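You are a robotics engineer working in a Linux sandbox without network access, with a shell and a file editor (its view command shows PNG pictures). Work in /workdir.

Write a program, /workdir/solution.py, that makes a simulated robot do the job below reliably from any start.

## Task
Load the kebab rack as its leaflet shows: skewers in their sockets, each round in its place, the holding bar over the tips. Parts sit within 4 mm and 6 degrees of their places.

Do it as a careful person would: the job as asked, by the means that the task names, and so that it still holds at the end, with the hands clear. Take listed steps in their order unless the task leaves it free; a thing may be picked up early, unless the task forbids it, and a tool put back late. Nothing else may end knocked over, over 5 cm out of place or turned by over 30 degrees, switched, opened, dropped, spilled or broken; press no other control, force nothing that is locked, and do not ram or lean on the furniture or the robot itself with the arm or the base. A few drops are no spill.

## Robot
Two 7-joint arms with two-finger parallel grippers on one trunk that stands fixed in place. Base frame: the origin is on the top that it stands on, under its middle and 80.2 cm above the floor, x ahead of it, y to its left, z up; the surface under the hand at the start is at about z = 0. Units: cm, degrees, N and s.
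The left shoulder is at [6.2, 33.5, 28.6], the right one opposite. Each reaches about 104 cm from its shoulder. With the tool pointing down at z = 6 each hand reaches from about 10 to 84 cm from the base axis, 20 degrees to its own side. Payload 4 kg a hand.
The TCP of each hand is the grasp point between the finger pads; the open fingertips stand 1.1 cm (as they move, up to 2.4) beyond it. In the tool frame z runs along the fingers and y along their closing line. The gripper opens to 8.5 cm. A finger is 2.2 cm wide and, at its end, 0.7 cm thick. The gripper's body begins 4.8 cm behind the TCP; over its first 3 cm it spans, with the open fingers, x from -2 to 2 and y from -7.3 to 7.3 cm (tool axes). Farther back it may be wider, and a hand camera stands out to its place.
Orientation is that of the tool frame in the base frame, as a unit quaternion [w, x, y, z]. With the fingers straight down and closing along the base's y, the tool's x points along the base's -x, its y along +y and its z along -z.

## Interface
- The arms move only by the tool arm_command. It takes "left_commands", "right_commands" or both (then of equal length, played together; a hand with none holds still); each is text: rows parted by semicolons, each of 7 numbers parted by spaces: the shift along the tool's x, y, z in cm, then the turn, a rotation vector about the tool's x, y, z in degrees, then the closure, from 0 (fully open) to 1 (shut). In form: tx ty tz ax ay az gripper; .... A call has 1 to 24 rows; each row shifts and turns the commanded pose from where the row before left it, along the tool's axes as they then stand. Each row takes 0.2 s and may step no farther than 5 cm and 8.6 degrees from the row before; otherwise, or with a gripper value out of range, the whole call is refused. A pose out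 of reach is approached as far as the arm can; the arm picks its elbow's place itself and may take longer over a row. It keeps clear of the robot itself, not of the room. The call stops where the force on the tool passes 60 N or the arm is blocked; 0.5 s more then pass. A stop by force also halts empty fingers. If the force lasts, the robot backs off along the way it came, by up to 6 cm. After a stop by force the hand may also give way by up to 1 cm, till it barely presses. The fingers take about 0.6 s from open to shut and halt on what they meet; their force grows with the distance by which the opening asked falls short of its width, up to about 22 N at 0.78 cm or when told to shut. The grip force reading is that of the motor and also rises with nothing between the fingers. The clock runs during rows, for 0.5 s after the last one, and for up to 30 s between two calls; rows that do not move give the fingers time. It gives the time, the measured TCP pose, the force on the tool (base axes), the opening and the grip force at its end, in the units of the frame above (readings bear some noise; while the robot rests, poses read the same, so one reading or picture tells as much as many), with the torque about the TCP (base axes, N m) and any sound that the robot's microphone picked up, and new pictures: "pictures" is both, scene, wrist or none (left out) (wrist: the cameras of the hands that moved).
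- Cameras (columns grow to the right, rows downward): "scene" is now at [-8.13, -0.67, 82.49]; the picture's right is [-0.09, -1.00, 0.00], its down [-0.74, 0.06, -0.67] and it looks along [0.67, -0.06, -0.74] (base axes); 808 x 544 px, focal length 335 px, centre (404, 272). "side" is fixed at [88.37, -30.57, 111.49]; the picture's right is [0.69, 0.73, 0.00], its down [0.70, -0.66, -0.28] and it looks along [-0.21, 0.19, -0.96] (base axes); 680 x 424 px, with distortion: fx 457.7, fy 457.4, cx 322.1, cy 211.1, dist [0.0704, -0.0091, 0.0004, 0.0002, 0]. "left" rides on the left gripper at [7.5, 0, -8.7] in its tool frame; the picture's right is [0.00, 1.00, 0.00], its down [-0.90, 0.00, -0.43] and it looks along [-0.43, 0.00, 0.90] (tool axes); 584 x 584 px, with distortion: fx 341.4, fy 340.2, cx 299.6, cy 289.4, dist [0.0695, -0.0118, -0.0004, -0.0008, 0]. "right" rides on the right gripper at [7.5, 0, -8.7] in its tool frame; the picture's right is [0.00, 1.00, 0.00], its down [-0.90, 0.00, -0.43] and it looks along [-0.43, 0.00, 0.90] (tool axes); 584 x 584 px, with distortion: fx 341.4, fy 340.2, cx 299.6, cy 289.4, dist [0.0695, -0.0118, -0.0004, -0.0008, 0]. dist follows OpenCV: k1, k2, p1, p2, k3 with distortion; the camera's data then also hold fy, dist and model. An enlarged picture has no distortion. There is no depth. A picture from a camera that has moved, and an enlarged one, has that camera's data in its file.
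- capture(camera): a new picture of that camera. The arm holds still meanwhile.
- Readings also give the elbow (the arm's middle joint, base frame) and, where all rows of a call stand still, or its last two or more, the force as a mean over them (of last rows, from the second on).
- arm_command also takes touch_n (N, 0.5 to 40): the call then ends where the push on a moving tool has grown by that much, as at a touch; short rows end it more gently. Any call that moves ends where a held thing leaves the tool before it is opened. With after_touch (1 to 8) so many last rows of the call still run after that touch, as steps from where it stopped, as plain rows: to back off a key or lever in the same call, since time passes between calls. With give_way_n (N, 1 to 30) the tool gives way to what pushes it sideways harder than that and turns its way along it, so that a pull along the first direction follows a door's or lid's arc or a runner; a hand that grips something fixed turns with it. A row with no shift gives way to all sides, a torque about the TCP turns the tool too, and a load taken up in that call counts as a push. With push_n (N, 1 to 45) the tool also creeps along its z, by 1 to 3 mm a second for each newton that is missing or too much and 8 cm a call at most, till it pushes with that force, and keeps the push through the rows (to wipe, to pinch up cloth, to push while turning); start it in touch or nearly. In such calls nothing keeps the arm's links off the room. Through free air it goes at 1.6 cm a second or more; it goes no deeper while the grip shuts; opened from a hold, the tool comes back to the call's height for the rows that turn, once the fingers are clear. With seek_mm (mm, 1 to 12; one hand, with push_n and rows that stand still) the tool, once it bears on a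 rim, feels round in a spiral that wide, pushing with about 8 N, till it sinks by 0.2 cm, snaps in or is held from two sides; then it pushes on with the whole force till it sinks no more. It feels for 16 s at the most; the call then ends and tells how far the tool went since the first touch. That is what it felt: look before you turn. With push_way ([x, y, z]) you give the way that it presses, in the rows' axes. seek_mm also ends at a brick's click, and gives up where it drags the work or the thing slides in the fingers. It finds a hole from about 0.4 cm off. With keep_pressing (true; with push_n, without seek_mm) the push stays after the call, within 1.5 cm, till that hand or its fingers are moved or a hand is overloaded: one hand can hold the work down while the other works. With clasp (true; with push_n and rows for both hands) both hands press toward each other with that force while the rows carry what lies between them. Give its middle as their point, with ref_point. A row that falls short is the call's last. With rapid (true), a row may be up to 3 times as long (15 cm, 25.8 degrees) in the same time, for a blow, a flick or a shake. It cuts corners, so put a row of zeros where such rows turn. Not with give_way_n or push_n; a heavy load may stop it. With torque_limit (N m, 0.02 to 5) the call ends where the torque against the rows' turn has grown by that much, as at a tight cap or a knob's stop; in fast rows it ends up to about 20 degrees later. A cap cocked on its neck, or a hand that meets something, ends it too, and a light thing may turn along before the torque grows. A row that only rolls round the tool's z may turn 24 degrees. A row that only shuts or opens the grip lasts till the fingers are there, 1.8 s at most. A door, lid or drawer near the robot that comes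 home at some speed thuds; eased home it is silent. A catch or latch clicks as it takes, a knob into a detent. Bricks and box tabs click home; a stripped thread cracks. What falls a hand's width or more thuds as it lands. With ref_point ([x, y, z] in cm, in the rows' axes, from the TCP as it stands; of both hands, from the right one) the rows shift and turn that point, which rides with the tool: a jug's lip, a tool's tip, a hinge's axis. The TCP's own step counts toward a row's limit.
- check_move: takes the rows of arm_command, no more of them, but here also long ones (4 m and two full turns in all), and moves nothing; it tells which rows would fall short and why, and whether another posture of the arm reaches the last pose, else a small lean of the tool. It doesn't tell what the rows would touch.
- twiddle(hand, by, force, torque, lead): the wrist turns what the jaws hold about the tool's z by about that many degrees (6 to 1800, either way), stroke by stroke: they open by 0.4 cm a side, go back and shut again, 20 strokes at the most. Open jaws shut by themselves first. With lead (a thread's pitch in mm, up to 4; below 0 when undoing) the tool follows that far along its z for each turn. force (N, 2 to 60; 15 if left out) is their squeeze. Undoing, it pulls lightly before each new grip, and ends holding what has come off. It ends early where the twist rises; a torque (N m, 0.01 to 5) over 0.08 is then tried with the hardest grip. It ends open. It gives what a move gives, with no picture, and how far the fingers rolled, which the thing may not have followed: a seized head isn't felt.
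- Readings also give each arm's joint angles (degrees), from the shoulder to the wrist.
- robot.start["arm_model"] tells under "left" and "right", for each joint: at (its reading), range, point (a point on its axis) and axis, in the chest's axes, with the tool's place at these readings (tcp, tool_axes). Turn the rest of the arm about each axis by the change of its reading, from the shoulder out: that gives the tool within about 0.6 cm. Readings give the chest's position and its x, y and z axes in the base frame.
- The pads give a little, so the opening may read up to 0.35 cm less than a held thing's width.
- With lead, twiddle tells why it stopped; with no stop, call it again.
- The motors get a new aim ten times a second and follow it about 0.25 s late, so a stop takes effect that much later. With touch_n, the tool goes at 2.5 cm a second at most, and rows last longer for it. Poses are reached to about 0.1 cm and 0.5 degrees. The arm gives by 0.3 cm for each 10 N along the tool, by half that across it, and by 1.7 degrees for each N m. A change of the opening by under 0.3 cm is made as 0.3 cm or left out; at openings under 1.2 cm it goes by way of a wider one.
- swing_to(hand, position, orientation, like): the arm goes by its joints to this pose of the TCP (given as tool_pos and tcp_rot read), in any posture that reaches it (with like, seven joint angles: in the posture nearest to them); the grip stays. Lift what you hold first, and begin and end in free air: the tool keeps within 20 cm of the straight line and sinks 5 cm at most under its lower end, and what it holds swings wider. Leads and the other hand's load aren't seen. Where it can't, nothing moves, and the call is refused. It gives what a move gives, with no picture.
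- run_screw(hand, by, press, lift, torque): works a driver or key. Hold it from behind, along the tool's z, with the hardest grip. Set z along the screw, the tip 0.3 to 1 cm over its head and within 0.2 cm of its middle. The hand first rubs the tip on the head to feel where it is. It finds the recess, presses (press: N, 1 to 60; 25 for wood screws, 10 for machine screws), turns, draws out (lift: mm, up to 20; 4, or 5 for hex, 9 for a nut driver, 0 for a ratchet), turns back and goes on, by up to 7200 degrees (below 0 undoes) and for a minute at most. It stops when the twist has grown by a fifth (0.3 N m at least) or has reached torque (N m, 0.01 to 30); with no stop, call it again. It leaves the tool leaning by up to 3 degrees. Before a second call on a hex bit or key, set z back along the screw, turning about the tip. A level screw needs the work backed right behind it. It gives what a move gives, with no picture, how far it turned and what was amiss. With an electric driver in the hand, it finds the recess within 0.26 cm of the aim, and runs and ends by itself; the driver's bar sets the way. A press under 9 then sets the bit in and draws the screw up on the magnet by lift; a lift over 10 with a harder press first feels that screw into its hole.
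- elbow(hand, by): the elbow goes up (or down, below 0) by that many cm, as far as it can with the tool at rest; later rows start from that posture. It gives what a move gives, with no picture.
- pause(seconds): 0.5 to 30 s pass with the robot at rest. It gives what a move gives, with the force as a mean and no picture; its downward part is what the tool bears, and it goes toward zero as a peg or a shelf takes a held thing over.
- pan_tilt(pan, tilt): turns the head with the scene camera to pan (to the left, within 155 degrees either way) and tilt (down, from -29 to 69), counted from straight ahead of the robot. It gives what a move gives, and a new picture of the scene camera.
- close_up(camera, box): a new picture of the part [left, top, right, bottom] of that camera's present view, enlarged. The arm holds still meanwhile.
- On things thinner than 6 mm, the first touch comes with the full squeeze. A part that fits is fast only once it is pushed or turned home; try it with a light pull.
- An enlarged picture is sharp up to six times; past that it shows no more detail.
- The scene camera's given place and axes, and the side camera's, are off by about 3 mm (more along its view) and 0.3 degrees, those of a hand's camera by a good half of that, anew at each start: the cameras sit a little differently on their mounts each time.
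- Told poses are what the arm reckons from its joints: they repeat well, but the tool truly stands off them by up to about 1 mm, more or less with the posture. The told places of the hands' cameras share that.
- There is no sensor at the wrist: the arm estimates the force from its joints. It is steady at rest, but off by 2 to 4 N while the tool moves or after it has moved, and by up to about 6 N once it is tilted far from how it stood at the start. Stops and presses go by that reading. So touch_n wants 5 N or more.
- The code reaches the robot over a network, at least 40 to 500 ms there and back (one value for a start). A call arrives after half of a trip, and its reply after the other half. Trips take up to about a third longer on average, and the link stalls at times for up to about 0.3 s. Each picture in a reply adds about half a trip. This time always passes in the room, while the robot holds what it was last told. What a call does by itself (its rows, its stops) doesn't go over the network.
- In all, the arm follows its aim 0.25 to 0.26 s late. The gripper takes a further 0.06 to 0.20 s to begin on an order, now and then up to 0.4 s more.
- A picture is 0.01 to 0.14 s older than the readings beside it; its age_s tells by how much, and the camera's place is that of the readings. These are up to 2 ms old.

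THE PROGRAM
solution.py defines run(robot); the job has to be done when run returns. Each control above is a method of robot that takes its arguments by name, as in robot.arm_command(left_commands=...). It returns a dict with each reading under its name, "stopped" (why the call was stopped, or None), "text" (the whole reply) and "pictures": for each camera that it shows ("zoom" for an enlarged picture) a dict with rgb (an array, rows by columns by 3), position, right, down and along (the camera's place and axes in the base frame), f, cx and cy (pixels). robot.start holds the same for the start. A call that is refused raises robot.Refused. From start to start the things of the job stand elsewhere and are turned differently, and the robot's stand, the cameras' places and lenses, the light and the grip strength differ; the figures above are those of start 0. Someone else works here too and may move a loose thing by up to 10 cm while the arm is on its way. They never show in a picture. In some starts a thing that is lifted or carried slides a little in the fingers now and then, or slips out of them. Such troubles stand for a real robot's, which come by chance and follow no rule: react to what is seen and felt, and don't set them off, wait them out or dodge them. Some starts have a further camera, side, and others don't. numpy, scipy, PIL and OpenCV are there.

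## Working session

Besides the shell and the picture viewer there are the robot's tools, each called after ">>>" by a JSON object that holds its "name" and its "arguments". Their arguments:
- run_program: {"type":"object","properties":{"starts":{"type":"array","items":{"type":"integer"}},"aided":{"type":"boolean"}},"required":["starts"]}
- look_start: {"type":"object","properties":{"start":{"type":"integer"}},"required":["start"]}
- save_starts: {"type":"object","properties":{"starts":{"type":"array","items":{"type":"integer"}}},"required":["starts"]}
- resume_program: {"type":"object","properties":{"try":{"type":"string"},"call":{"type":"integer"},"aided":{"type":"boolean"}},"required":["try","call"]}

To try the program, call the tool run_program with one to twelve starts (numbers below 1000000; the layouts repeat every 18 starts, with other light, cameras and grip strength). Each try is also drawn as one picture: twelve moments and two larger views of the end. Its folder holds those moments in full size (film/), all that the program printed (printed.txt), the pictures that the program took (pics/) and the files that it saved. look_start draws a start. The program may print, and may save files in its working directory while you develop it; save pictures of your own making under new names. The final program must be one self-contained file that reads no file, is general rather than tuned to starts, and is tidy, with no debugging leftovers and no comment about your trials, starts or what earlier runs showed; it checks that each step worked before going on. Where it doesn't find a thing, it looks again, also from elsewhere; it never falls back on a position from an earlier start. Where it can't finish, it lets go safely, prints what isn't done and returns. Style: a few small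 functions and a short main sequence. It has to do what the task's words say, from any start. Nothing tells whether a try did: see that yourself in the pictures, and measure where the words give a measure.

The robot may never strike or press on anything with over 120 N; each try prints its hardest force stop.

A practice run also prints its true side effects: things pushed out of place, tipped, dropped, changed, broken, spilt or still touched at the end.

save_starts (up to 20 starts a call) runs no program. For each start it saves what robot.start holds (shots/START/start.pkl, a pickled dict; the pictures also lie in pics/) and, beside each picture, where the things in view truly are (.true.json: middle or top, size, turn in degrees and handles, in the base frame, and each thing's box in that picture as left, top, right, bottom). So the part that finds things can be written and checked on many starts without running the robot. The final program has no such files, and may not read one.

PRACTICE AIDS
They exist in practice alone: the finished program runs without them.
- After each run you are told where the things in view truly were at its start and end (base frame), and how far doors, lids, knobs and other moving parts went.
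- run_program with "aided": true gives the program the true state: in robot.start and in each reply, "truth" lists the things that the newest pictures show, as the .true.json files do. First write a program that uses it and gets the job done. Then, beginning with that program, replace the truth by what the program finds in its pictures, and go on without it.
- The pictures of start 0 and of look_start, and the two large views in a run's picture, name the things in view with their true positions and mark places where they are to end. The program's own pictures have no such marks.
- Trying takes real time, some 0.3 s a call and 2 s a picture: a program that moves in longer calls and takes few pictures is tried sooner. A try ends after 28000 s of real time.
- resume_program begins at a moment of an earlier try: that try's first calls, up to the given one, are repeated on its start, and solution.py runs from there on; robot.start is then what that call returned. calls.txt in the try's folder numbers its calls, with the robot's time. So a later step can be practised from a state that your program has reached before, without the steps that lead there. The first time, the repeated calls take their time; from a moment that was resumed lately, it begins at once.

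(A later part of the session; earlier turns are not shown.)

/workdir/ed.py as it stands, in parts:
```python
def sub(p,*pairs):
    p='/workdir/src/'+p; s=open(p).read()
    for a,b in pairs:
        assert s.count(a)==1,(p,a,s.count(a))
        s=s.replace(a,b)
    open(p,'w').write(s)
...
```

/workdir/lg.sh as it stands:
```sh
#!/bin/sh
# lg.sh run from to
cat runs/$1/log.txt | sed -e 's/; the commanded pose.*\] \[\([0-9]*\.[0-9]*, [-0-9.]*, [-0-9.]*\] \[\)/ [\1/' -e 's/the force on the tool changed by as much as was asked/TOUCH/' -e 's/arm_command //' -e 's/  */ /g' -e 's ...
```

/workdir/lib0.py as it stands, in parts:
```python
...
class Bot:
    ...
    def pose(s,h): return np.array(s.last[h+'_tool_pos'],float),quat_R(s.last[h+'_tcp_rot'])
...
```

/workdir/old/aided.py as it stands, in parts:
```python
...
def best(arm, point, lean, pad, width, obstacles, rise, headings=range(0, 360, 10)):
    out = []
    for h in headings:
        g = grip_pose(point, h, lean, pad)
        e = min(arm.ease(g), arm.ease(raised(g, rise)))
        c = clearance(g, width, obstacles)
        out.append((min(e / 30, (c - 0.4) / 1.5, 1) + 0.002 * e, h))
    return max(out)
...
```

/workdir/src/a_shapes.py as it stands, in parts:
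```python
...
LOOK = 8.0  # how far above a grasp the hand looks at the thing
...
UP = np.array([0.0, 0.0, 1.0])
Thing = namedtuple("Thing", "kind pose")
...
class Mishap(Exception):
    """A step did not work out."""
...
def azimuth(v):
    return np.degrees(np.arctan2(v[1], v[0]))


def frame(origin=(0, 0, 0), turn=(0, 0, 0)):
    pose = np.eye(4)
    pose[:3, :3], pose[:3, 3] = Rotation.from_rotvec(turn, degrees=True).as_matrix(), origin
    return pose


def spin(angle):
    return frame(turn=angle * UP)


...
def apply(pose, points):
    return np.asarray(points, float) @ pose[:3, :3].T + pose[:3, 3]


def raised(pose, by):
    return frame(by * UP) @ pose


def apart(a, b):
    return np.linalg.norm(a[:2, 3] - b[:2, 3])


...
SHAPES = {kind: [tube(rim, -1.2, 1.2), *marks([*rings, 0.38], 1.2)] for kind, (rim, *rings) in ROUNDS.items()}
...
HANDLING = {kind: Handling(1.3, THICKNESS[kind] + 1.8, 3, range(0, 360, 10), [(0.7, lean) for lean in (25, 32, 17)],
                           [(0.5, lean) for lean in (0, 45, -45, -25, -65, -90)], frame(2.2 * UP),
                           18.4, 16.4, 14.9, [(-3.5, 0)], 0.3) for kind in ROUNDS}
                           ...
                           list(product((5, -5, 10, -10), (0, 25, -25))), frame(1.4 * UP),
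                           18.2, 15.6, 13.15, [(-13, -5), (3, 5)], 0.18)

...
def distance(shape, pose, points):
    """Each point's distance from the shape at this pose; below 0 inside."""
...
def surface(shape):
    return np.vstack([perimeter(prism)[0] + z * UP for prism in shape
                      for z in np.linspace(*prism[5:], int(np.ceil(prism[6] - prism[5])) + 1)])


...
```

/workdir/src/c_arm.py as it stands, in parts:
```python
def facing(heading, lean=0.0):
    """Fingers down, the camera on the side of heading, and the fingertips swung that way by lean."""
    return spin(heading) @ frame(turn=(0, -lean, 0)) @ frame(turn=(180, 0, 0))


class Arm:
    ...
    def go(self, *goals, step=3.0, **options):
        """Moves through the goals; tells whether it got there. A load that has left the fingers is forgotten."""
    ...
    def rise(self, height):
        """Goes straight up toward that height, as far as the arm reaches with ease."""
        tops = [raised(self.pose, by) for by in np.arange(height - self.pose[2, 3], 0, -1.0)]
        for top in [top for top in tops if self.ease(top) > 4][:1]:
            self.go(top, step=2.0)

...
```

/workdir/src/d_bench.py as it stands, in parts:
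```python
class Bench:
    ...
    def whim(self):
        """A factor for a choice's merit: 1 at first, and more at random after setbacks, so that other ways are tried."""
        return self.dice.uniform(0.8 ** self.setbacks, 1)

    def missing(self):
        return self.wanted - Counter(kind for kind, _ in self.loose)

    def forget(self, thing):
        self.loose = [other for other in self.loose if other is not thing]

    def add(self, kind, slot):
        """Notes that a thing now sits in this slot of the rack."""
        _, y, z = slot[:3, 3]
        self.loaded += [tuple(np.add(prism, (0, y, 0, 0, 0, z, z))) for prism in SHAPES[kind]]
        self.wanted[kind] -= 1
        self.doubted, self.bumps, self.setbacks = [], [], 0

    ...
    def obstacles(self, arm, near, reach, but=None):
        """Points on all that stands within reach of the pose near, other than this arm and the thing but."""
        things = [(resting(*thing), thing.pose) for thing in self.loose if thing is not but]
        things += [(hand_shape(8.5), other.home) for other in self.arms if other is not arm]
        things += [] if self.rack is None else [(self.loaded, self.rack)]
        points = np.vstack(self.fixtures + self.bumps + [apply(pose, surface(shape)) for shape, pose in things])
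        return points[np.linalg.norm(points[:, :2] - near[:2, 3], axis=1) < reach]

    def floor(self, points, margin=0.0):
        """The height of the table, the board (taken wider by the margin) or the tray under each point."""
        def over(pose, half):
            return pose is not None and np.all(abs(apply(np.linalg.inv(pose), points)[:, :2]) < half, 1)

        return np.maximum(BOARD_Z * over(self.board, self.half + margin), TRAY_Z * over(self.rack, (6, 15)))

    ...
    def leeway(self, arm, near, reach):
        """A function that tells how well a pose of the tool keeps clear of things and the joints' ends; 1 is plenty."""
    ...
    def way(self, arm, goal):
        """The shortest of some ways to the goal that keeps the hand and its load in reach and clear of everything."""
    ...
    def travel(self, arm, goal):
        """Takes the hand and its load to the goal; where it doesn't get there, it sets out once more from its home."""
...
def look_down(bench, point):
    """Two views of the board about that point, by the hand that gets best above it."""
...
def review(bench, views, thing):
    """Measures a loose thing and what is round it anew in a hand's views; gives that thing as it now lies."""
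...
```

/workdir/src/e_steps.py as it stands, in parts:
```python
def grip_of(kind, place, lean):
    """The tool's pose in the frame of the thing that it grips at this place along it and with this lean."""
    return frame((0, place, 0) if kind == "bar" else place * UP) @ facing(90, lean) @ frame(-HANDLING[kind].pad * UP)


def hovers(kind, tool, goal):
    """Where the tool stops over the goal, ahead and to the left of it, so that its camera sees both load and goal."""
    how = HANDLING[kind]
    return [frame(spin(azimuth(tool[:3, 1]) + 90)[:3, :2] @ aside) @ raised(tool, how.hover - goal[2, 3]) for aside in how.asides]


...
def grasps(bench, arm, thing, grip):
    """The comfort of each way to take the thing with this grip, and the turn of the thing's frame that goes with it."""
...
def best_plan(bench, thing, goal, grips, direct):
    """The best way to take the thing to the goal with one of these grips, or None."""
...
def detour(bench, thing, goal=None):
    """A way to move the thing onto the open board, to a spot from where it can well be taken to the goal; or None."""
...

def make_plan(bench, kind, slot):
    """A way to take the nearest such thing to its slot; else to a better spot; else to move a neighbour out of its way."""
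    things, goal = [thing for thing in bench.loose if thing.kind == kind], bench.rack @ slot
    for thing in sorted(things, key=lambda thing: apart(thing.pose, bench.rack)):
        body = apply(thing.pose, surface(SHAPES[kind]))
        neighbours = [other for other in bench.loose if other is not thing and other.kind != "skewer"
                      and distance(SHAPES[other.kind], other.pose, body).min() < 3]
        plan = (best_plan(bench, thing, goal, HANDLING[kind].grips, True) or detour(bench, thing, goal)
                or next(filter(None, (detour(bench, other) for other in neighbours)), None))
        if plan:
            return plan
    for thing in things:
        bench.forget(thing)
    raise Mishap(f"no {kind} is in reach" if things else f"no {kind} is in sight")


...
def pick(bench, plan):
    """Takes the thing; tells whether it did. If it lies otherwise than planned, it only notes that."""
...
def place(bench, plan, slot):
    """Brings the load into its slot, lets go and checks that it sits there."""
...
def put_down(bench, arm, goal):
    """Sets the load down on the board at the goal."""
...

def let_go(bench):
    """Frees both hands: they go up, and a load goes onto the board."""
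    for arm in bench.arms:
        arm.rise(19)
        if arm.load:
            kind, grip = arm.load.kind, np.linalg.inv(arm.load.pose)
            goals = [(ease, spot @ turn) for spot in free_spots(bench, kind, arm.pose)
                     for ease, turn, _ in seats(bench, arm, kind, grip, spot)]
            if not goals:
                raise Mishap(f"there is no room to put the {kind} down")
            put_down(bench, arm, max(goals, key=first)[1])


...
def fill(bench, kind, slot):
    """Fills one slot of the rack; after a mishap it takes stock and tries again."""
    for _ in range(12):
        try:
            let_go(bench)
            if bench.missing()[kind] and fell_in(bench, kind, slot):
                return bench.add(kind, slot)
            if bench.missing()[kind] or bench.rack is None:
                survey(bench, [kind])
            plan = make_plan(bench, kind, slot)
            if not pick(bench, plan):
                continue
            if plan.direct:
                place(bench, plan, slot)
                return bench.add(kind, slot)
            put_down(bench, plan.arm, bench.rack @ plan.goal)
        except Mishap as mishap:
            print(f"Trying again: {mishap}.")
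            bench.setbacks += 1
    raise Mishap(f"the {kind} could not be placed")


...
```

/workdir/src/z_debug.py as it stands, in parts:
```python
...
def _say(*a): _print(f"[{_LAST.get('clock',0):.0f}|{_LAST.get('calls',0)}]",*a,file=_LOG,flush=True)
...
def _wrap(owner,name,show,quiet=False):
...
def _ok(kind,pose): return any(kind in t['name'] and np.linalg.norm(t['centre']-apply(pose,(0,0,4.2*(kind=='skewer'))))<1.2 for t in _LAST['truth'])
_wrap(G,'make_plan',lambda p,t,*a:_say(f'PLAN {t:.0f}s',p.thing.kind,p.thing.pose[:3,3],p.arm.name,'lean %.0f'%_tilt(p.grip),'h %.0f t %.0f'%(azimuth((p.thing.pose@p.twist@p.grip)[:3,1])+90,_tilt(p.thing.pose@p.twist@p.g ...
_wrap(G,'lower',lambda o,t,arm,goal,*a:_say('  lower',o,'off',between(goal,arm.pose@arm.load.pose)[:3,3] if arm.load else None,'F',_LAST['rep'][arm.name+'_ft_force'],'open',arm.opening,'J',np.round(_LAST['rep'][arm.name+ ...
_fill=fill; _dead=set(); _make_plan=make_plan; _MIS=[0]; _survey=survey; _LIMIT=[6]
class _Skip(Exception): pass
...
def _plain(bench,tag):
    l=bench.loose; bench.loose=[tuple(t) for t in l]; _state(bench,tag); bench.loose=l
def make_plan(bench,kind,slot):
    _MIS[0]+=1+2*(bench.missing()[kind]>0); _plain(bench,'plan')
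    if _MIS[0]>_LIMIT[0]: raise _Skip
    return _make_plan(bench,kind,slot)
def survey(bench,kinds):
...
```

```bash
cd /workdir; sh lg.sh 026_start161 0 9999 | cut -c1-170; python rs.py 025_start161 bar 0 3 1
```

```text
[534|0] PLAN 75s bar [52.53 23.43 2.48] right lean 0 h 90 t 0 -> 45 [3.12 -27.48 1.37] drop 0.0 PUT DOWN
[569|4] locate #2 4s bar 0.63 [52.45 22.96 2.64] tilt 0 err [-0.05 -0.04 0.04] truetilt 0 yawerr -0.0
[577|7] fit #3 bar 0.84 moved [0.01 -0.02 -0.09] tilt 0.1 err [-0.04 -0.06 -0.05] truetilt 0 yawerr -0.1
[597|15] PLAN 1s bar [61.7 -34.64 1.48] right lean 0 h 45 t 0 -> 90 [0. 0. 13.] drop 0.0 
[603|19] locate #5 3s bar 0.57 [61.58 -34.57 1.34] tilt 1 err [-0.12 -0.07 -0.06] truetilt 0 yawerr 0.2
[609|22] fit #6 bar 0.82 moved [0.04 0.01 0.02] tilt 0.4 err [-0.08 -0.09 -0.04] truetilt 0 yawerr 0.3
[618|28] fit #8 bar 0.80 moved [-0.16 0.09 0.03] tilt 0.4 err [-0.12 0. -0.05] truetilt 1 yawerr 0.1
[618|28] fit #8 bar 0.80 moved [-0.16 0.09 0.03] tilt 1.1 err [-0.12 0. -0.05] truetilt 1 yawerr 0.1
[618|28] fit #8 rack 0.23 moved [-0.03 0.13 -0.19] tilt 0.0 err [-0.06 -0.05 -0.09] truetilt 0 yawerr -0.2
[618|28] fit #8 mates 0.11 moved [-0. -0.02 -0. ] tilt 0.0 
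[627|32] lower True off [0.02 -0.03 0.15] F [0.9, -1.6, -2.5] open 2.59 J [26. 44. -2. 70. 2. 66. 62.]
[629|35] fit #9 bar 0.77 moved [0.02 -0.03 0.02] tilt 0.9 err [-0.04 0.02 -0.06] truetilt 0 yawerr -0.2
[629|35] DONE bar
[636|38] cpu 90
025_start161 call 260 [534|260] PLAN 1s bar [52.53 23.43  2.48] left lean 0 h 270 t 0 -> 90 [ 0.  0. 13.] drop 0
```

>>> {"name": "resume_program", "arguments": {"try": "025_start161", "call": 260, "aided": true}}

```text
start 161: the program ran to its end; ended at 1098 s after 156 calls; force stops 0; side effects: none; picture: runs/027_start161/film.png
truly, at the start (base frame, cm): steel skewer middle [67.5, 16.0, 7.8], turned 90.0 degrees; steel skewer middle [67.5, 23.0, 7.8], turned 90.0 degrees; steel skewer middle [67.5, 30.0, 7.8], turned 90.0 degrees; corn round middle [42.7, -15.3, 2.2], turned -25.0 degrees; onion round middle [59.8, -37.8, 2.2], turned 21.0 degrees; zucchini round middle [59.9, -28.4, 2.2], turned -6.0 degrees; sausage round middle [68.1, -27.7, 2.2], turned 13.0 degrees; corn round middle [72.4, -35.2, 2.2], turned -91.0 degrees; sausage round middle [69.0, -15.1, 2.2], turned -47.0 degrees; zucchini round middle [53.0, -26.8, 2.2], turned 125.0 degrees; sausage round middle [45.1, -31.7, 2.2], turned -12.0 degrees; onion round middle [44.0, -24.4, 2.2], turned 178.0 degrees; holding bar middle [52.5, 23.0, 2.6], turned 90.0 degrees; kebab leaflet middle [26.0, -3.1, 13.3], turned 92.0 degrees; kebab rack middle [58.5, -7.0, 7.6], turned 90.0 degrees; blue prep board middle [59.0, -7.0, 1.7], turned 90.0 degrees
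truly, at the end (base frame, cm): steel skewer middle [58.5, -14.0, 8.4], turned 20.0 degrees; steel skewer middle [58.5, -7.0, 8.4], turned -8.0 degrees; steel skewer middle [58.5, 0.0, 8.4], turned -32.0 degrees; corn round middle [58.5, -14.0, 5.6], turned 1.0 degrees; onion round middle [58.5, -0.1, 10.4], turned 53.0 degrees; zucchini round middle [58.5, -14.1, 10.4], turned 7.0 degrees; sausage round middle [58.5, -0.1, 8.0], turned 54.0 degrees; corn round middle [58.5, -7.0, 8.0], turned 55.0 degrees; sausage round middle [58.5, -14.0, 8.0], turned 72.0 degrees; zucchini round middle [58.5, -0.1, 5.6], turned 108.0 degrees; sausage round middle [58.5, -6.9, 10.4], turned 13.0 degrees; onion round middle [58.5, -7.0, 5.6], turned -146.0 degrees; holding bar middle [51.1, -11.7, 1.4], turned 90.0 degrees; kebab rack middle [58.5, -7.0, 7.6], turned 90.0 degrees; blue prep board middle [59.0, -7.0, 1.7], turned 90.0 degrees; kebab leaflet middle [26.0, -3.1, 13.3], turned 92.0 degrees
[683] DROPPED at [55.22, -0.71, 21.12]
[683] Trying again: the bar has left the fingers.
[802] DROPPED at [50.64, -11.47, 21.05]
[802] Trying again: the bar has left the fingers.
[824] Trying again: no bar is in reach.
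[857] Trying again: no bar is in reach.
[892] Trying again: no bar is in reach.
[978] Trying again: no bar is in reach.
[1056] Trying again: no bar is in reach.
[1098] Trying again: no bar is in reach.
[1098] STOPPED the bar could not be placed
```

```bash
cd /workdir && sh lg.sh 027_start161 683 830 | grep -v "fit #" | cut -c1-150; python - <<'E'
from ed import *
sub('a_shapes.py',('[(-13, -5), (3, 5)]','[(-13, 5), (1, 4.5)]'))
sub('e_steps.py',('''    """Where the tool stops over the goal, ahead and to the left of it, so that its camera sees both load and goal."""
    how = HANDLING[kind]
    return [frame(spin(azimuth(tool[:3, 1]) + 90)[:3, :2] @ aside) @ raised(tool, how.hover - goal[2, 3]) for aside in how.asides]
''','''    """Where the tool stops over the goal, ahead and to the robot's side of it, so that its camera sees load and goal."""
    how, (ahead, left) = HANDLING[kind], spin(azimuth(tool[:3, 1]) + 90)[:3, :2].T
    return [frame(x * ahead - np.copysign(y, left @ tool[:3, 3]) * left) @ raised(tool, how.hover - goal[2, 3])
            for x, y in how.asides]
'''),
('''    """A way to take the nearest such thing to its slot; else to a better spot; else to move a neighbour out of its way."""
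    things, goal = [thing for thing in bench.loose if thing.kind == kind], bench.rack @ slot
    for thing in sorted(things, key=lambda thing: apart(thing.pose, bench.rack)):
        body = apply(thing.pose, surface(SHAPES[kind]))
        neighbours = [other for other in bench.loose if other is not thing and other.kind != "skewer"
                      and distance(SHAPES[other.kind], other.pose, body).min() < 3]
        plan = (best_plan(bench, thing, goal, HANDLING[kind].grips, True) or detour(bench, thing, goal)
                or next(filter(None, (detour(bench, other) for other in neighbours)), None))
        if plan:
            return plan
    for thing in things:
        bench.forget(thing)
    raise Mishap(f"no {kind} is in reach" if things else f"no {kind} is in sight")
''','''    """A way to take the thing to its slot; else to a better spot; else to move a neighbour out of its way; else None."""
    goal, body = bench.rack @ slot, apply(thing.pose, surface(SHAPES[thing.kind]))
    neighbours = [other for other in bench.loose if other is not thing and other.kind != "skewer"
                  and distance(SHAPES[other.kind], other.pose, body).min() < 3]
    return (best_plan(bench, thing, goal, HANDLING[thing.kind].grips, True) or detour(bench, thing, goal)
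            or next(filter(None, (detour(bench, other) for other in neighbours)), None))


def drag_way(bench, thing):
    """The free shift of a thing after which the fingers get round it best."""
    (kind, pose), how = thing, HANDLING[thing.kind]
    points, grips = bench.obstacles(None, pose, 30), [grip_of(kind, *hold) for hold in (how.grips[0], *how.odd_grips[:2])]

    def room(shift):
        return distance(SHAPES[kind], frame(shift) @ pose, points).min(initial=9)

    def merit(shift):
        eases = [ease for arm, grip in product(bench.arms, grips) for ease, _ in grasps(bench, arm, Thing(kind, frame(shift) @ pose), grip)]
        return max(eases, default=-9) + min(room(shift), 5) / 5

    shifts = [far * spin(way)[:3, 0] for far in (2, 4, 7) for way in range(0, 360, 30)]
    free = [shift for shift in shifts if min(room(share * shift) for share in (0.25, 0.5, 0.75, 1)) > min(0, room(0 * shift)) - 0.2
            and bench.floor((pose[:3, 3] + shift)[None], -2) > 0]
    return max(free or shifts, key=merit)
'''),
('def make_plan(bench, kind, slot):','def make_plan(bench, thing, slot):'),
('''def let_go(bench):''','''def drag(bench, thing):
    """Draws a thing that the fingers can't get round toward the open, with the shut fingertips pressed on its top."""
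    thing = review(bench, look_down(bench, thing.pose[:3, 3]), thing)
    bench.forget(thing)
    shift, body = drag_way(bench, thing), apply(thing.pose, surface(SHAPES[thing.kind]))
    top, options = thing.pose[:3, 3].copy(), []
    top[2] = body[np.linalg.norm(body[:, :2] - top[:2], axis=1) < 2.5, 2].max()
    for arm in bench.arms:
        arm.width = arm.opening = 0
        margin = bench.leeway(arm, thing.pose, 7)
        for heading, lean in product(range(0, 360, 15), (0, 20, 40)):
            tool = frame(top) @ facing(heading, lean) @ frame(-2.4 * UP)
            options.append((min(margin(frame(by) @ tool) for by in (0 * UP, 5 * UP, shift)) * bench.whim() - lean / 400, arm, tool))
    merit, arm, tool = max(options, key=first)
    if merit < 0:
        raise Mishap(f"the {thing.kind} is out of reach")
    bench.travel(arm, raised(tool, 5))
    arm.go(raised(tool, -1.5), step=0.5, touch_n=6)
    arm.go(frame(shift) @ arm.pose, step=0.5, push_n=8, push_way=(-tool[2, :3]).tolist())
    arm.rise(top[2] + LOOK)


def let_go(bench):'''),
('''            plan = make_plan(bench, kind, slot)
            if not pick(bench, plan):
                continue
            if plan.direct:
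                place(bench, plan, slot)
                return bench.add(kind, slot)
            put_down(bench, plan.arm, bench.rack @ plan.goal)
''','''            thing = bench.nearest(kind)
            plan = make_plan(bench, thing, slot)
            if plan is None:
                drag(bench, thing)
            elif pick(bench, plan):
                if plan.direct:
                    place(bench, plan, slot)
                    return bench.add(kind, slot)
                put_down(bench, plan.arm, bench.rack @ plan.goal)
'''))
sub('d_bench.py',('''    def forget(self, thing):''','''    def nearest(self, kind):
        """The loose thing of this kind that lies nearest to the rack; after many setbacks, any."""
        things = [thing for thing in self.loose if thing.kind == kind]
        if not things:
            raise Mishap(f"no {kind} is in sight")
        return min(things, key=lambda thing: apart(thing.pose, self.rack) * self.whim())

    def forget(self, thing):'''))
sub('z_debug.py',('''def make_plan(bench,kind,slot):
    _MIS[0]+=1+2*(bench.missing()[kind]>0); _plain(bench,'plan')
    if _MIS[0]>_LIMIT[0]: raise _Skip
    return _make_plan(bench,kind,slot)''','''def make_plan(bench,thing,slot):
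    _MIS[0]+=1; _plain(bench,'plan')
    if _MIS[0]>_LIMIT[0]: raise _Skip
    return _make_plan(bench,thing,slot)'''),
('''lambda p,t,*a:_say(f'PLAN {t:.0f}s',p.thing.kind''','''lambda p,t,*a:_say(f'PLAN {t:.0f}s',a[1].kind,a[1].pose[:3,3],'NONE') if p is None else _say(f'PLAN {t:.0f}s',p.thing.kind'''),
('''_fill=fill; _dead''','''_wrap(G,'drag_way',lambda o,t,*a:_say(f'  DRAG {t:.0f}s',o))
_fill=fill; _dead'''))
E
sed -i "s/plans\[-1\]=f\"/plans[-1]=q and f\"/" mock2.py; python mock.py 17; python rs.py 025_start161 bar 0 4 2
```

```text
[683|44] ! right None ['heard: thud'] [55.22, -0.71, 21.12] [0.2, -0.3, 1.5] open 3.74 [33. 42. -1. 62. 1. 75. 56.]
[683|44] DROPPED at [55.22, -0.71, 21.12]
[683|44] Trying again: the bar has left the fingers.
[704|55] spot #15 bar 12s 0.36[53.5 -1. ]t3*
[704|55] survey 14s 1 of 1
[704|55] PLAN 16s bar [53.45 -1.01 2.76] left lean 25 h 90 t 25 -> 90 [-11.81 12.53 1.68] drop 0.0 PUT DOWN
[742|60] locate #17 7s bar 0.53 [53.62 -1.11 3.04] tilt 0 err [-0.08 -0.11 0.04] truetilt 180 yawerr 0.2
[766|70] PLAN 1s bar [46.69 5.32 1.65] right lean 0 h 90 t 0 -> 90 [0. 0. 13.] drop 0.0 
[785|77] locate #20 4s bar 0.69 [46.61 5.4 1.37] tilt 0 err [-0.09 0. -0.03] truetilt 180 yawerr 0.3
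[802|83] ! right None ['heard: thud'] [50.64, -11.47, 21.05] [0.4, -0.1, 1.9] open 3.74 [10. 32. -25. 85. 15. 66. 52.]
[802|83] DROPPED at [50.64, -11.47, 21.05]
[802|83] Trying again: the bar has left the fingers.
[824|94] spot #25 bar 14s 0.34[51.1 -11.5]t21*
[824|94] survey 15s 1 of 1
[824|94] Trying again: no bar is in reach.
The rack is loaded.
17 13 of 13 calls 198 rows 1298 57s
025_start161 call 260 [534|260] PLAN 1s bar [52.53 23.43  2.48] left lean 0 h 270 t 0 -> 90 [ 0.  0. 13.] drop 0
```

```bash
cd /workdir && cat mk.sh && wc -l src/*.py && cat src/a_shapes.py src/b_view.py
```

```text
#!/bin/sh
cd /workdir
if [ "$1" = final ]; then cat src/[a-y]_*.py > solution.py; else cat src/*.py > solution.py; fi
python -c "import solution" && wc -l solution.py
  193 src/a_shapes.py
  241 src/b_view.py
   90 src/c_arm.py
  277 src/d_bench.py
  317 src/e_steps.py
   80 src/z_debug.py
 1198 total
"""Loads the kebab rack: three skewers, nine rounds in the leaflet's order, then the holding bar.

Lengths are cm, angles degrees, poses 4 x 4 matrices. Every thing is a set of upright prisms in its own frame;
the same prisms give its edges in a picture, what it hides, and the room that it takes.
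"""
from collections import Counter, namedtuple
from contextlib import suppress
from itertools import islice, product
from operator import itemgetter

import cv2
import numpy as np
from scipy.spatial import cKDTree
from scipy.spatial.transform import Rotation

# The leaflet, from the bottom up, and from left to right for one who faces the rack's front.
LAYERS = (("corn", "onion", "zucchini"), ("sausage", "corn", "sausage"), ("zucchini", "sausage", "onion"))
SOCKETS, POSTS = (-7.0, 0.0, 7.0), (-12.8, 12.8)
BOARD_Z, TRAY_Z = 1.0, 1.4
LOOK = 8.0  # how far above a grasp the hand looks at the thing
# The radius of each kind of round, then those of the rings that show on its faces.
ROUNDS = {"corn": (2.22, 2.2, 1.35), "onion": (2.13, 2.12, 1.9), "zucchini": (2.04, 1.92), "sausage": (1.74, 1.67)}
COLOURS = {"sausage": (-10, 30, 0.12), "wood": (8, 32, 0.3), "corn": (32, 66, 0.25), "zucchini": (50, 165, 0.12),
           "board": (190, 235, 0.2), "onion": (275, 350, 0.1)}  # hue from, hue to, least saturation
SURE = {"rack": 0.16, "skewer": 0.28, "bar": 0.3, **dict.fromkeys(ROUNDS, 0.3)}  # least score of a true match
OVAL = 0.025  # how far the rounds are from being round
UP = np.array([0.0, 0.0, 1.0])
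Thing = namedtuple("Thing", "kind pose")
Plan = namedtuple("Plan", "arm thing twist grip goal drop direct comfort")
first = itemgetter(0)


class Mishap(Exception):
    """A step did not work out."""


def unit(v):
    return v / np.maximum(np.linalg.norm(v, axis=-1, keepdims=True), 1e-9)


def wrap(angle):
    return (angle + 180) % 360 - 180


def azimuth(v):
    return np.degrees(np.arctan2(v[1], v[0]))


def frame(origin=(0, 0, 0), turn=(0, 0, 0)):
    pose = np.eye(4)
    pose[:3, :3], pose[:3, 3] = Rotation.from_rotvec(turn, degrees=True).as_matrix(), origin
    return pose


def spin(angle):
    return frame(turn=angle * UP)


def turn_of(pose):
    return Rotation.from_matrix(pose[:3, :3]).as_rotvec(degrees=True)


def apply(pose, points):
    return np.asarray(points, float) @ pose[:3, :3].T + pose[:3, 3]


def raised(pose, by):
    return frame(by * UP) @ pose


def apart(a, b):
    return np.linalg.norm(a[:2, 3] - b[:2, 3])


def between(a, b):
    """The pose b as seen from the pose a."""
    return np.linalg.inv(a) @ b


def grid(half_x, half_y, step):
    return np.array([(x, y, 0) for x in np.arange(-half_x, half_x + 0.01, step) for y in np.arange(-half_y, half_y + 0.01, step)])


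def tube(radius, low, high, y=0.0):
    return 0, y, radius, radius, radius, low, high


def block(x0, x1, y0, y1, low, high, corner=0.0):
    return (x0 + x1) / 2, (y0 + y1) / 2, abs(x1 - x0) / 2, abs(y1 - y0) / 2, corner, low, high


def marks(radii, z, ys=(0.0,)):
    return [tube(radius, face, face, y) for radius in radii for face in (-z, z) for y in ys]


SHAPES = {kind: [tube(rim, -1.2, 1.2), *marks([*rings, 0.38], 1.2)] for kind, (rim, *rings) in ROUNDS.items()}
SHAPES["skewer"] = [tube(0.3, -2.6, 9.8), tube(1.39, -0.2, 0.2), tube(0.3, 9.8, 9.8), tube(0.1, 11, 11)]
SHAPES["held up"] = [*SHAPES["skewer"], tube(1.3, -2.6, -0.2)]
SHAPES["fallen"] = [tube(0.2, -2.6, 10.6), SHAPES["skewer"][1]]  # from the side, only the rod's bright middle shows
SHAPES["bar"] = [block(-1.3, 1.3, -14, 14, -0.4, 0.4), *marks([0.44], 0.4, SOCKETS), *marks([0.38], 0.4, POSTS)]
SHAPES["rack"] = [block(-6, 6, -15, 15, 2.2, 2.2, corner=2.0),
                  *(tube(*size, y) for y in SOCKETS for size in ((0.9, TRAY_Z, 4.0), (0.425, 4.0, 4.0))),
                  *(tube(*size, y) for y in POSTS for size in ((0.6, TRAY_Z, 12.6), (0.32, 12.6, 13.6), (0.17, 14.1, 14.1)))]


THICKNESS = {"skewer": 0.6, "bar": 2.6, "corn": 4.2, "onion": 4.15, "zucchini": 3.95, "sausage": 3.35}
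SLOTS = [*(("skewer", frame((0, y, 4.2))) for y in SOCKETS),
         *((kind, frame((0, y, 5.6 + 2.4 * level))) for level, layer in enumerate(LAYERS) for y, kind in zip(SOCKETS, layer)),
         ("bar", frame((0, 0, 13.0)))]

WALL = block(-5.5, 5.5, -14.5, 14.5, 1.5, 1.5, corner=1.5)  # where the tray's floor ends
HOLE = [tube(0.47, 1.2, 1.2), tube(0.37, 1.1, 1.1)]  # the chamfered mouth of a round

# pad: where the thing sits along the tool. width: the opening on the way down. near: the height over the grasp from which
# the hand feels its way. angles: the turns under which the thing is the same. grips: each a place along the thing and a lean
# with which it can be placed; odd_grips can only put it down. lying: its pose on the board. hover, entry, bite: its height
# when it is measured over the rack, when it first meets it, and when it is surely on. asides: see hovers. give: how far
# off it still goes on.
Handling = namedtuple("Handling", "pad width near angles grips odd_grips lying hover entry bite asides give")
HANDLING = {kind: Handling(1.3, THICKNESS[kind] + 1.8, 3, range(0, 360, 10), [(0.7, lean) for lean in (25, 32, 17)],
                           [(0.5, lean) for lean in (0, 45, -45, -25, -65, -90)], frame(2.2 * UP),
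                           18.4, 16.4, 14.9, [(-3.5, 0)], 0.3) for kind in ROUNDS}
HANDLING["skewer"] = Handling(0.8, 2.4, 6, range(0, 360, 10), [*product([7.4], (0, 10, -10, 17)), *product((3, 5, 7), (-45, -55))],
                              list(product((2, 4, 6, 8), (-90, -70, -115, -135))), frame(2.4 * UP, (96.7, 0, 0)),
                              11.2, 6.6, 5.1, [(-1.5, 0)], 0.13)
HANDLING["bar"] = Handling(1.6, 4.6, 2.5, (0, 180), [(0, lean) for lean in (0, 10, -10, 20, -20)],
                           list(product((5, -5, 10, -10), (0, 25, -25))), frame(1.4 * UP),
                           18.2, 15.6, 13.15, [(-13, 5), (1, 4.5)], 0.18)


def hand_shape(width):
    """Pads, fingers, links, body, wrist and camera, in the tool frame."""
    w = width / 2
    finger = [(1.15, w, w + 0.8, -1.4, 2.4), (1.2, w + 0.6, w + 1.5, -1.4, 1.3), (1.6, w, w + 3.4, -4.8, -0.8),
              (2.0, w, 7.4, -4.8, -3.0)]
    return [*(block(-x, x, side * y0, side * y1, z0, z1) for x, y0, y1, z0, z1 in finger for side in (-1, 1)),
            block(-2, 2, -7.4, 7.4, -9.8, -4.7), tube(3.8, -14, -9.7), tube(4.7, -36, -14),
            block(-5.6, -2.8, -1.6, 1.6, -14, -8.1), block(3.8, 10.1, -1.6, 1.6, -12, -8.1),
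            block(3, 8.2, -4.7, 4.7, -21, -13)]


def corners(shape):
    return np.array([corner for cx, cy, hx, hy, _, low, high in shape
                     for corner in product((cx - hx, cx + hx), (cy - hy, cy + hy), (low, high))])


def distance(shape, pose, points):
    """Each point's distance from the shape at this pose; below 0 inside."""
    cx, cy, hx, hy, corner, low, high = np.float32(shape).reshape(-1, 7).T
    x, y, z = np.moveaxis(((points - pose[:3, 3]) @ pose[:3, :3]).astype(np.float32)[..., None], -2, 0)
    x, y, z = abs(x - cx) - hx + corner, abs(y - cy) - hy + corner, np.maximum(low - z, z - high)
    flat = np.hypot(np.maximum(x, 0), np.maximum(y, 0)) + np.minimum(np.maximum(x, y), 0) - corner
    return (np.hypot(np.maximum(flat, 0), np.maximum(z, 0)) + np.minimum(np.maximum(flat, z), 0)).min(-1, initial=99)


def perimeter(prism):
    """Points round a prism's section, and the outward direction at each."""
    cx, cy, hx, hy, corner = prism[:5]
    points, normals = [], []
    for quarter, (sx, sy) in enumerate(((1, 1), (-1, 1), (-1, -1), (1, -1))):
        start = np.array([sx * (hx - corner), sy * (hy - corner), 0])
        end = np.array([-sy * (hx - corner), sx * (hy - corner), 0])
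        arc = (np.arange(n := int(np.ceil(5 * np.sqrt(corner)))) + 0.5) / max(n, 1)
        side = (np.arange(n := int(np.ceil(np.linalg.norm(end - start)))) + 0.5) / max(n, 1)
        angle = (quarter + np.r_[arc, np.ones(n)]) * np.pi / 2
        normals.append(np.stack([np.cos(angle), np.sin(angle), 0 * angle], 1))
        points.append(start + np.r_[0 * arc, side][:, None] * (end - start) + corner * normals[-1])
    return np.vstack(points) + [cx, cy, 0], np.vstack(normals)


def surface(shape):
    return np.vstack([perimeter(prism)[0] + z * UP for prism in shape
                      for z in np.linspace(*prism[5:], int(np.ceil(prism[6] - prism[5])) + 1)])


def outline(shape, eye):
    """Points on the shape's rims and flanks as seen from the eye, and the edge's direction at each."""
    points, ways = [], []
    for prism in shape:
        rim, normal = perimeter(prism)
        low, high = prism[5:]
        faces = {low, high} if low == high or prism[2] > 0.35 else set()
        if low < high and prism[4] > 1.5:  # a round's near face is given by its rings
            faces.discard(np.clip(eye[2], low, high))
        for z in faces:
            points.append(rim + z * UP)
            ways.append(np.cross(UP, normal))
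        if prism[2] == prism[4] < np.hypot(*(eye[:2] - prism[:2])):
            heights = np.arange(low + 0.2, high, 0.5)[:, None] * UP
            for side in (-1, 1):
                points.append([*prism[:2], 0] + side * prism[4] * unit(np.cross(UP, eye - [*prism[:2], 0])) + heights)
                ways.append(0 * heights + UP)
    return np.vstack(points), np.vstack(ways)


def attitudes(kind):
    """The ways in which a thing can lie on the board, the usual one first."""
    def tipped(z, tilt, step):
        return [spin(way) @ frame(z * UP, (tilt, 0, 0)) for way in range(0, 180 if tilt == 90 else 360, step)]

    if kind == "skewer":
        return [frame(3.6 * UP), *tipped(2.4, 96.7, 4), *tipped(2.4, 85, 4), *tipped(2.8, 70, 4)]
    if kind in ROUNDS:
        heights = {tilt: BOARD_Z + abs(frame(turn=(0, tilt, 0))[2, :3]) @ (ROUNDS[kind][0], 0, 1.2) for tilt in (18, 35, 60, 90)}
        return [frame(2.2 * UP), *(pose for tilt, z in heights.items() for pose in tipped(z, tilt, 20))]
    return [raised(spin(angle), z) for z in {"bar": (2.6, 1.4, 3.8), "rack": [0]}[kind] for angle in range(-90, 90, 3)]


def resting(kind, pose):
    """The shape of a loose thing, with the holder under a standing skewer."""
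    return SHAPES[kind if kind != "skewer" else "held up" if pose[2, 2] > 0.9 else "fallen"]


def lies_level(pose):
    """Whether a thing stands or lies as it would on a bare floor."""
    return abs(pose[2, 2] - np.cos(np.radians([0, 90, 96.7]))).min() < 0.01


def slack(kind, pose):
    """How far a fit may shift a thing that lies about along its axes, turn it about them, and make it oval."""
    if kind in ("rack", "bar"):
        return 0.4, 0.4, 0.3, 2 * (kind == "bar"), 6 * (kind == "bar"), 2, 0, 0
    tipped, oval = abs(pose[2, 2]) < 0.995, OVAL * (kind in ROUNDS)
    return 0.4, 0.4, 0.4, 6 * (not lies_level(pose)), 6 * tipped, 0, oval, oval


def play(kind):
    """The same for a thing between the fingers, which close along its x."""
    return np.array([0.25, 0.6, 0.4, *{"skewer": (5, 1, 0, 0, 0), "bar": (3, 1.5, 1, 0, 0)}.get(kind, (0, 0, 0, OVAL, OVAL))])


FINE = (0.12, 0.12, 0, 0, 0, 0, 0, 0)  # the same for a last, small shift


def displaced(pose, change):
    """The pose after a shift, a turn and a squeeze that makes circles oval."""
    squeeze = np.eye(4)
    squeeze[:2, :2] += change[6:], (change[7], -change[6])
    return pose @ frame(change[:3], change[3:6]) @ squeeze


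def white(robot, camera):
    """The colour in which this camera shows what is grey, as most of its first picture is."""
    pixels = robot.start["pictures"][camera]["rgb"].reshape(-1, 3) + 0.5
    return np.float32(np.median(pixels / pixels[:, 1:2], 0))


def agreement(support, normal):
    """The share of an outline that edges bear out, counting most the direction in which they do so least."""
    across = np.swapaxes(normal, -1, -2)
    shares = np.linalg.solve(across @ normal + 0.5 * np.eye(2), across * support[..., None, :] @ normal)
    mean = np.trace(shares, axis1=-1, axis2=-2) / 2
    return mean - 0.7 * np.sqrt(np.maximum(mean ** 2 - np.linalg.det(shares), 0))


class View:
    """A picture, its colours and its edges. hiding: shapes and poses that block the view."""

    def __init__(self, picture, grey, hiding=()):
        self.camera, self.hiding = picture, list(hiding)
        self.eye = np.array(picture["position"], float)
        self.axes = np.array([picture["right"], picture["down"], picture["along"]], float)
        self.size = np.array(picture["rgb"].shape[1::-1])
        rgb = cv2.GaussianBlur(picture["rgb"].astype(np.float32) / 255, (0, 0), 0.8)
        hue, saturation, value = cv2.split(cv2.cvtColor(rgb / grey, cv2.COLOR_RGB2HSV))
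        self.masks = {name: np.float32(((hue - low) % 360 < high - low) & (saturation > least) & (value > 0.08))
                      for name, (low, high, least) in COLOURS.items()}
        self.masks["steel"] = np.float32(saturation < 0.35) * (1 - self.masks["board"])
        self.slope = gx, gy = [cv2.Sobel(rgb, -1, *way, scale=1 / 8) for way in ((1, 0), (0, 1))]
        self.tensor = np.dstack([(gx * gx - gy * gy).sum(2), 2 * (gx * gy).sum(2), (gx * gx + gy * gy).sum(2)])
        self.grain = 4 * np.percentile(self.tensor[..., 2], 30) + 2e-4

    def project(self, points):
        c, local = self.camera, ((points - self.eye) @ self.axes.T).astype(np.float32)
        x, y = (local[..., i] / np.maximum(local[..., 2], 0.1) for i in (0, 1))
        if "dist" in c:
            (k1, k2, p1, p2, _), r2 = map(float, c["dist"]), np.minimum(x * x + y * y, 3)
            gain = 1 + r2 * (k1 + k2 * r2) + 2 * (p1 * y + p2 * x)
            x, y = x * gain + p2 * r2, y * gain + p1 * r2
        return np.stack([c["cx"] + c["f"] * x, c["cy"] + c.get("fy", c["f"]) * y], -1)

    def pixels(self, length, pose):
        return length * self.camera["f"] / np.linalg.norm(pose[:3, 3] - self.eye)

    def box(self, points):
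        uv = self.project(points)
        return [int(edge) for edge in (*np.clip(uv.min(0), 0, self.size - 20), *np.clip(uv.max(0), 20, self.size))]

    @staticmethod
    def sample(image, uv):
        flat = np.resize(uv.astype(np.float32) - 0.5, (uv.size // 2000 + 1, 1000, 2))
        values = cv2.remap(image, flat, None, cv2.INTER_LINEAR).reshape(-1, *image.shape[2:])
        return values[:uv.size // 2].reshape(uv.shape[:-1] + image.shape[2:])

    def shows(self, points, hiding):
        """Which points lie in the picture and behind none of the hiding shapes."""
        uv, sight = self.project(points), self.eye - points
        seen = np.all((uv > 4) & (uv < self.size - 4), 1)
        reach = np.minimum(np.linalg.norm(sight, axis=1, keepdims=True) - 4, 30) * unit(sight)
        for shape, pose in hiding:
            rays = points[seen, None] + reach[seen, None] * np.linspace(0.1, 1, 60)[:, None] ** 2
            seen[seen] = distance([prism for prism in shape if prism[5] < prism[6]], pose, rays).min(1) > -0.02
        return seen

    def visible(self, shape, pose, hiding):
        """The points of the shape's outline that show, and the edge's direction at each."""
        coarse = [prism for prism in shape if self.pixels(prism[2], raised(pose, prism[6])) > 1.3]
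        points, ways = outline(coarse or shape, apply(np.linalg.inv(pose), self.eye))
        seen = self.shows(apply(pose, points), [(shape, pose), *hiding])
        return points[seen], ways[seen]

    def trace(self, points, ways):
        """Where edge points fall in the picture, and the edge's normal there."""
        uv = self.project(points)
        return uv, unit(self.project(points + 0.1 * ways) - uv)[..., ::-1] * np.float32([1, -1])

    def support(self, tensor, uv, normal):
        """From 1 where a clear edge has this normal, to -1 where it runs across."""
        (a, b, power), (x, y) = np.moveaxis(self.sample(tensor, uv), -1, 0), np.moveaxis(normal, -1, 0)
        return (a * (x * x - y * y) + 2 * b * x * y) / (power + self.grain)

    def discount(self, shape, pose):
        """Takes note of a known thing: it hides what lies behind it, and its edges count for nothing else."""
        points, ways = self.visible(shape, pose, ())
        strokes = self.project(apply(pose, np.stack([points - 0.5 * ways, points + 0.5 * ways], 1)))
        cv2.polylines(self.tensor, np.int32(strokes), False, 0, int(self.pixels(0.5, pose)) + 1)
        self.hiding.append((shape, pose))

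    def tint(self, kind, pose):
        """How much of a thing at this pose has this kind's colour."""
        body = surface(SHAPES[kind][:1])
        points = apply(pose, body * (1 - 0.12 / body.max(0)))
        shown = self.sample(self.masks.get(kind, self.masks["steel"]), self.project(points))[self.shows(points, self.hiding)]
        return shown.sum() / max(len(shown), len(points) / 2)

    def search(self, kind, poses, places):
        """The agreement of each pose (rows), shifted to each place (columns)."""
        middle = frame(places[np.linalg.norm(places - places.mean(0), axis=1).argmin()])
        tensor = cv2.GaussianBlur(self.tensor, (0, 0), max(1.0, self.pixels(0.22, middle)))
        scores = np.zeros((len(poses), len(places)))
        for row, pose in zip(scores, poses):
            points, ways = self.visible(resting(kind, pose), middle @ pose, ())
            few = slice(None, None, len(points) // 60 + 1)
            if len(points):
                uv, normal = self.trace(apply(pose, points[few]) + places[:, None], ways[few] @ pose[:3, :3].T)
                row[:] = agreement(self.support(tensor, uv, normal), normal)
        return scores

    def nearest_edges(self, uv, normal, reach):
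        """The offset along each normal of the likeliest edge within reach, and its clearness."""
        offsets = np.linspace(-reach, reach, int(2 * reach) + 3)
        gx, gy = (self.sample(g, uv[:, None] + offsets[:, None] * normal[:, None]) for g in self.slope)
        steep = np.linalg.norm(gx * normal[:, None, :1] + gy * normal[:, None, 1:], axis=2)
        before, here, after = steep[:, :-2], steep[:, 1:-1], steep[:, 2:]
        clear = (here > before) * (here >= after) * here / (here + np.sqrt(self.grain))
        peak = (after - before) / np.maximum(4 * here - 2 * before - 2 * after, 1e-6) * (offsets[1] - offsets[0])
        best = np.arange(len(uv)), (clear * np.exp(-(offsets[1:-1] / reach) ** 2)).argmax(1)
        return np.clip((offsets[1:-1] + peak)[best], -reach, reach), clear[best]

    def pull(self, points, ways, pose, reach):
        """For each point of an outline: its way to the nearest edge, how each change of pose moves it, and its support."""
        uv, normal = self.trace(apply(pose, points), ways @ pose[:3, :3].T)
        motions = np.array([*np.eye(3)[:, None] + 0 * points, *np.cross(np.radians(np.eye(3))[:, None], points),
                            points * (1, -1, 0), points[:, [1, 0, 2]] * (1, 1, 0)])
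        slope = ((self.project(apply(pose, points + 0.1 * motions)) - uv) * normal).sum(2) / 0.1
        return *self.nearest_edges(uv, normal, reach), slope.T, self.support(self.tensor, uv, normal), normal


def settle(outlines, pose, slack, change):
    """Draws the outlines of some views, at pose and moved by change, onto their edges; gives the score and the change."""
    stiffness, size = np.diag(np.maximum(slack, 1e-4) ** -2.0), outlines[0][0].pixels(1, pose)
    for reach in np.geomspace(max(3, 0.4 * size), max(2.5, 0.15 * size), 6):
        pulls = (view.pull(points, ways, displaced(pose, change), reach) for view, points, ways in outlines)
        offset, clear, slope, support, normal = map(np.concatenate, zip(*pulls))
        step = 0 * change
        for scale in np.geomspace(reach, reach / 3, 4):
            hold = clear / (1 + ((offset - slope @ step) / scale) ** 2) ** 2
            step = np.linalg.solve(slope.T * hold @ slope + stiffness, slope.T * hold @ offset - stiffness @ change)
        change = change + step
    return agreement(hold * support, normal) - 0.005 * change @ stiffness @ change, change


def fit(views, shape, pose, slack, tries=12):
    """The score (about 0.3 to 0.8 where the shape is there) and pose of the best match near pose, in all views at once."""
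    starts = np.random.default_rng(0).uniform(-1, 1, (tries, 8)) * slack * np.linspace(0, 1, tries)[:, None]
    for _ in range(2):
        outlines = [(view, *view.visible(shape, displaced(pose, starts[0]), view.hiding)) for view in views]
        outlines = [seen for seen in outlines if len(seen[1]) >= 15]
        if not outlines:
            return 0.0, pose
        score, *starts = max((settle(outlines, pose, slack, start) for start in starts), key=first)
    return score, pose @ frame(starts[0][:3], starts[0][3:6])


def match(views, kind, pose, tries=4):
    """As fit, for a thing at rest; it counts for less where little of it shows, or where it lacks its colour."""
    shape = resting(kind, pose)
    score, pose = fit(views, shape, pose, slack(kind, pose), tries)
    shown = np.mean([len(view.visible(shape, pose, view.hiding)[0]) for view in views]) / len(outline(shape, 99 + UP)[0])
    return score * (2 * shown) ** 0.5 * min(1, max(view.tint(kind, pose) for view in views) / 0.3), pose


def locate(views, kind, poses, near, reach):
    """The score and pose of a thing within reach of that point that lies in one of these poses; level ones are favoured."""
    places = grid(reach, reach, 0.33) + near * (1 - UP)
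    scores, found = sum(view.search(kind, poses, places) for view in views), []
    ranked = scores.max(1).argsort()[::-1]
    for i in {0, *ranked[:4], *[i for i in ranked if lies_level(poses[i])][:3]}:
        score, pose = match(views, kind, frame(places[scores[i].argmax()]) @ poses[i])
        found.append((score * (1.2 if i == 0 else 1.1 if lies_level(poses[i]) else 1), pose))
    return max(found, key=first)


def relocate(views, kind, pose, reach):
    """The same for a thing that lies as in this pose."""
    return locate(views, kind, [frame(-pose[:3, 3] * (1 - UP)) @ pose], pose[:3, 3], reach)


def spot(views, kind, poses, places):
    """The scores and poses of the things of this kind that show at these places."""
    view = views[0]
    uv, blur = view.project(places + 2.6 * UP), view.pixels(0.8, frame(places.mean(0)))
    tint, busy = (view.sample(cv2.GaussianBlur(image, (0, 0), blur), uv)
                  for image in (view.masks.get(kind, view.masks["steel"]), view.tensor[..., 2]))
    places = places[(tint > 0.05) & (busy > view.grain)]
    places = places[view.shows(places + 2.6 * UP, view.hiding)]
    if not len(places):
        return []
    scores, found = np.mean([view.search(kind, poses, places) for view in views], 0).max(0), []
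    while len(found) < 6 * len(views) and scores.max() > 0.8 * SURE[kind]:
        peak = places[scores.argmax()]
        scores[np.linalg.norm(places - peak, axis=1) < 2] = 0
        found.append(locate(views, kind, poses, peak, 1.0))
    return [(score, pose) for score, pose in found if score > SURE[kind]]
```

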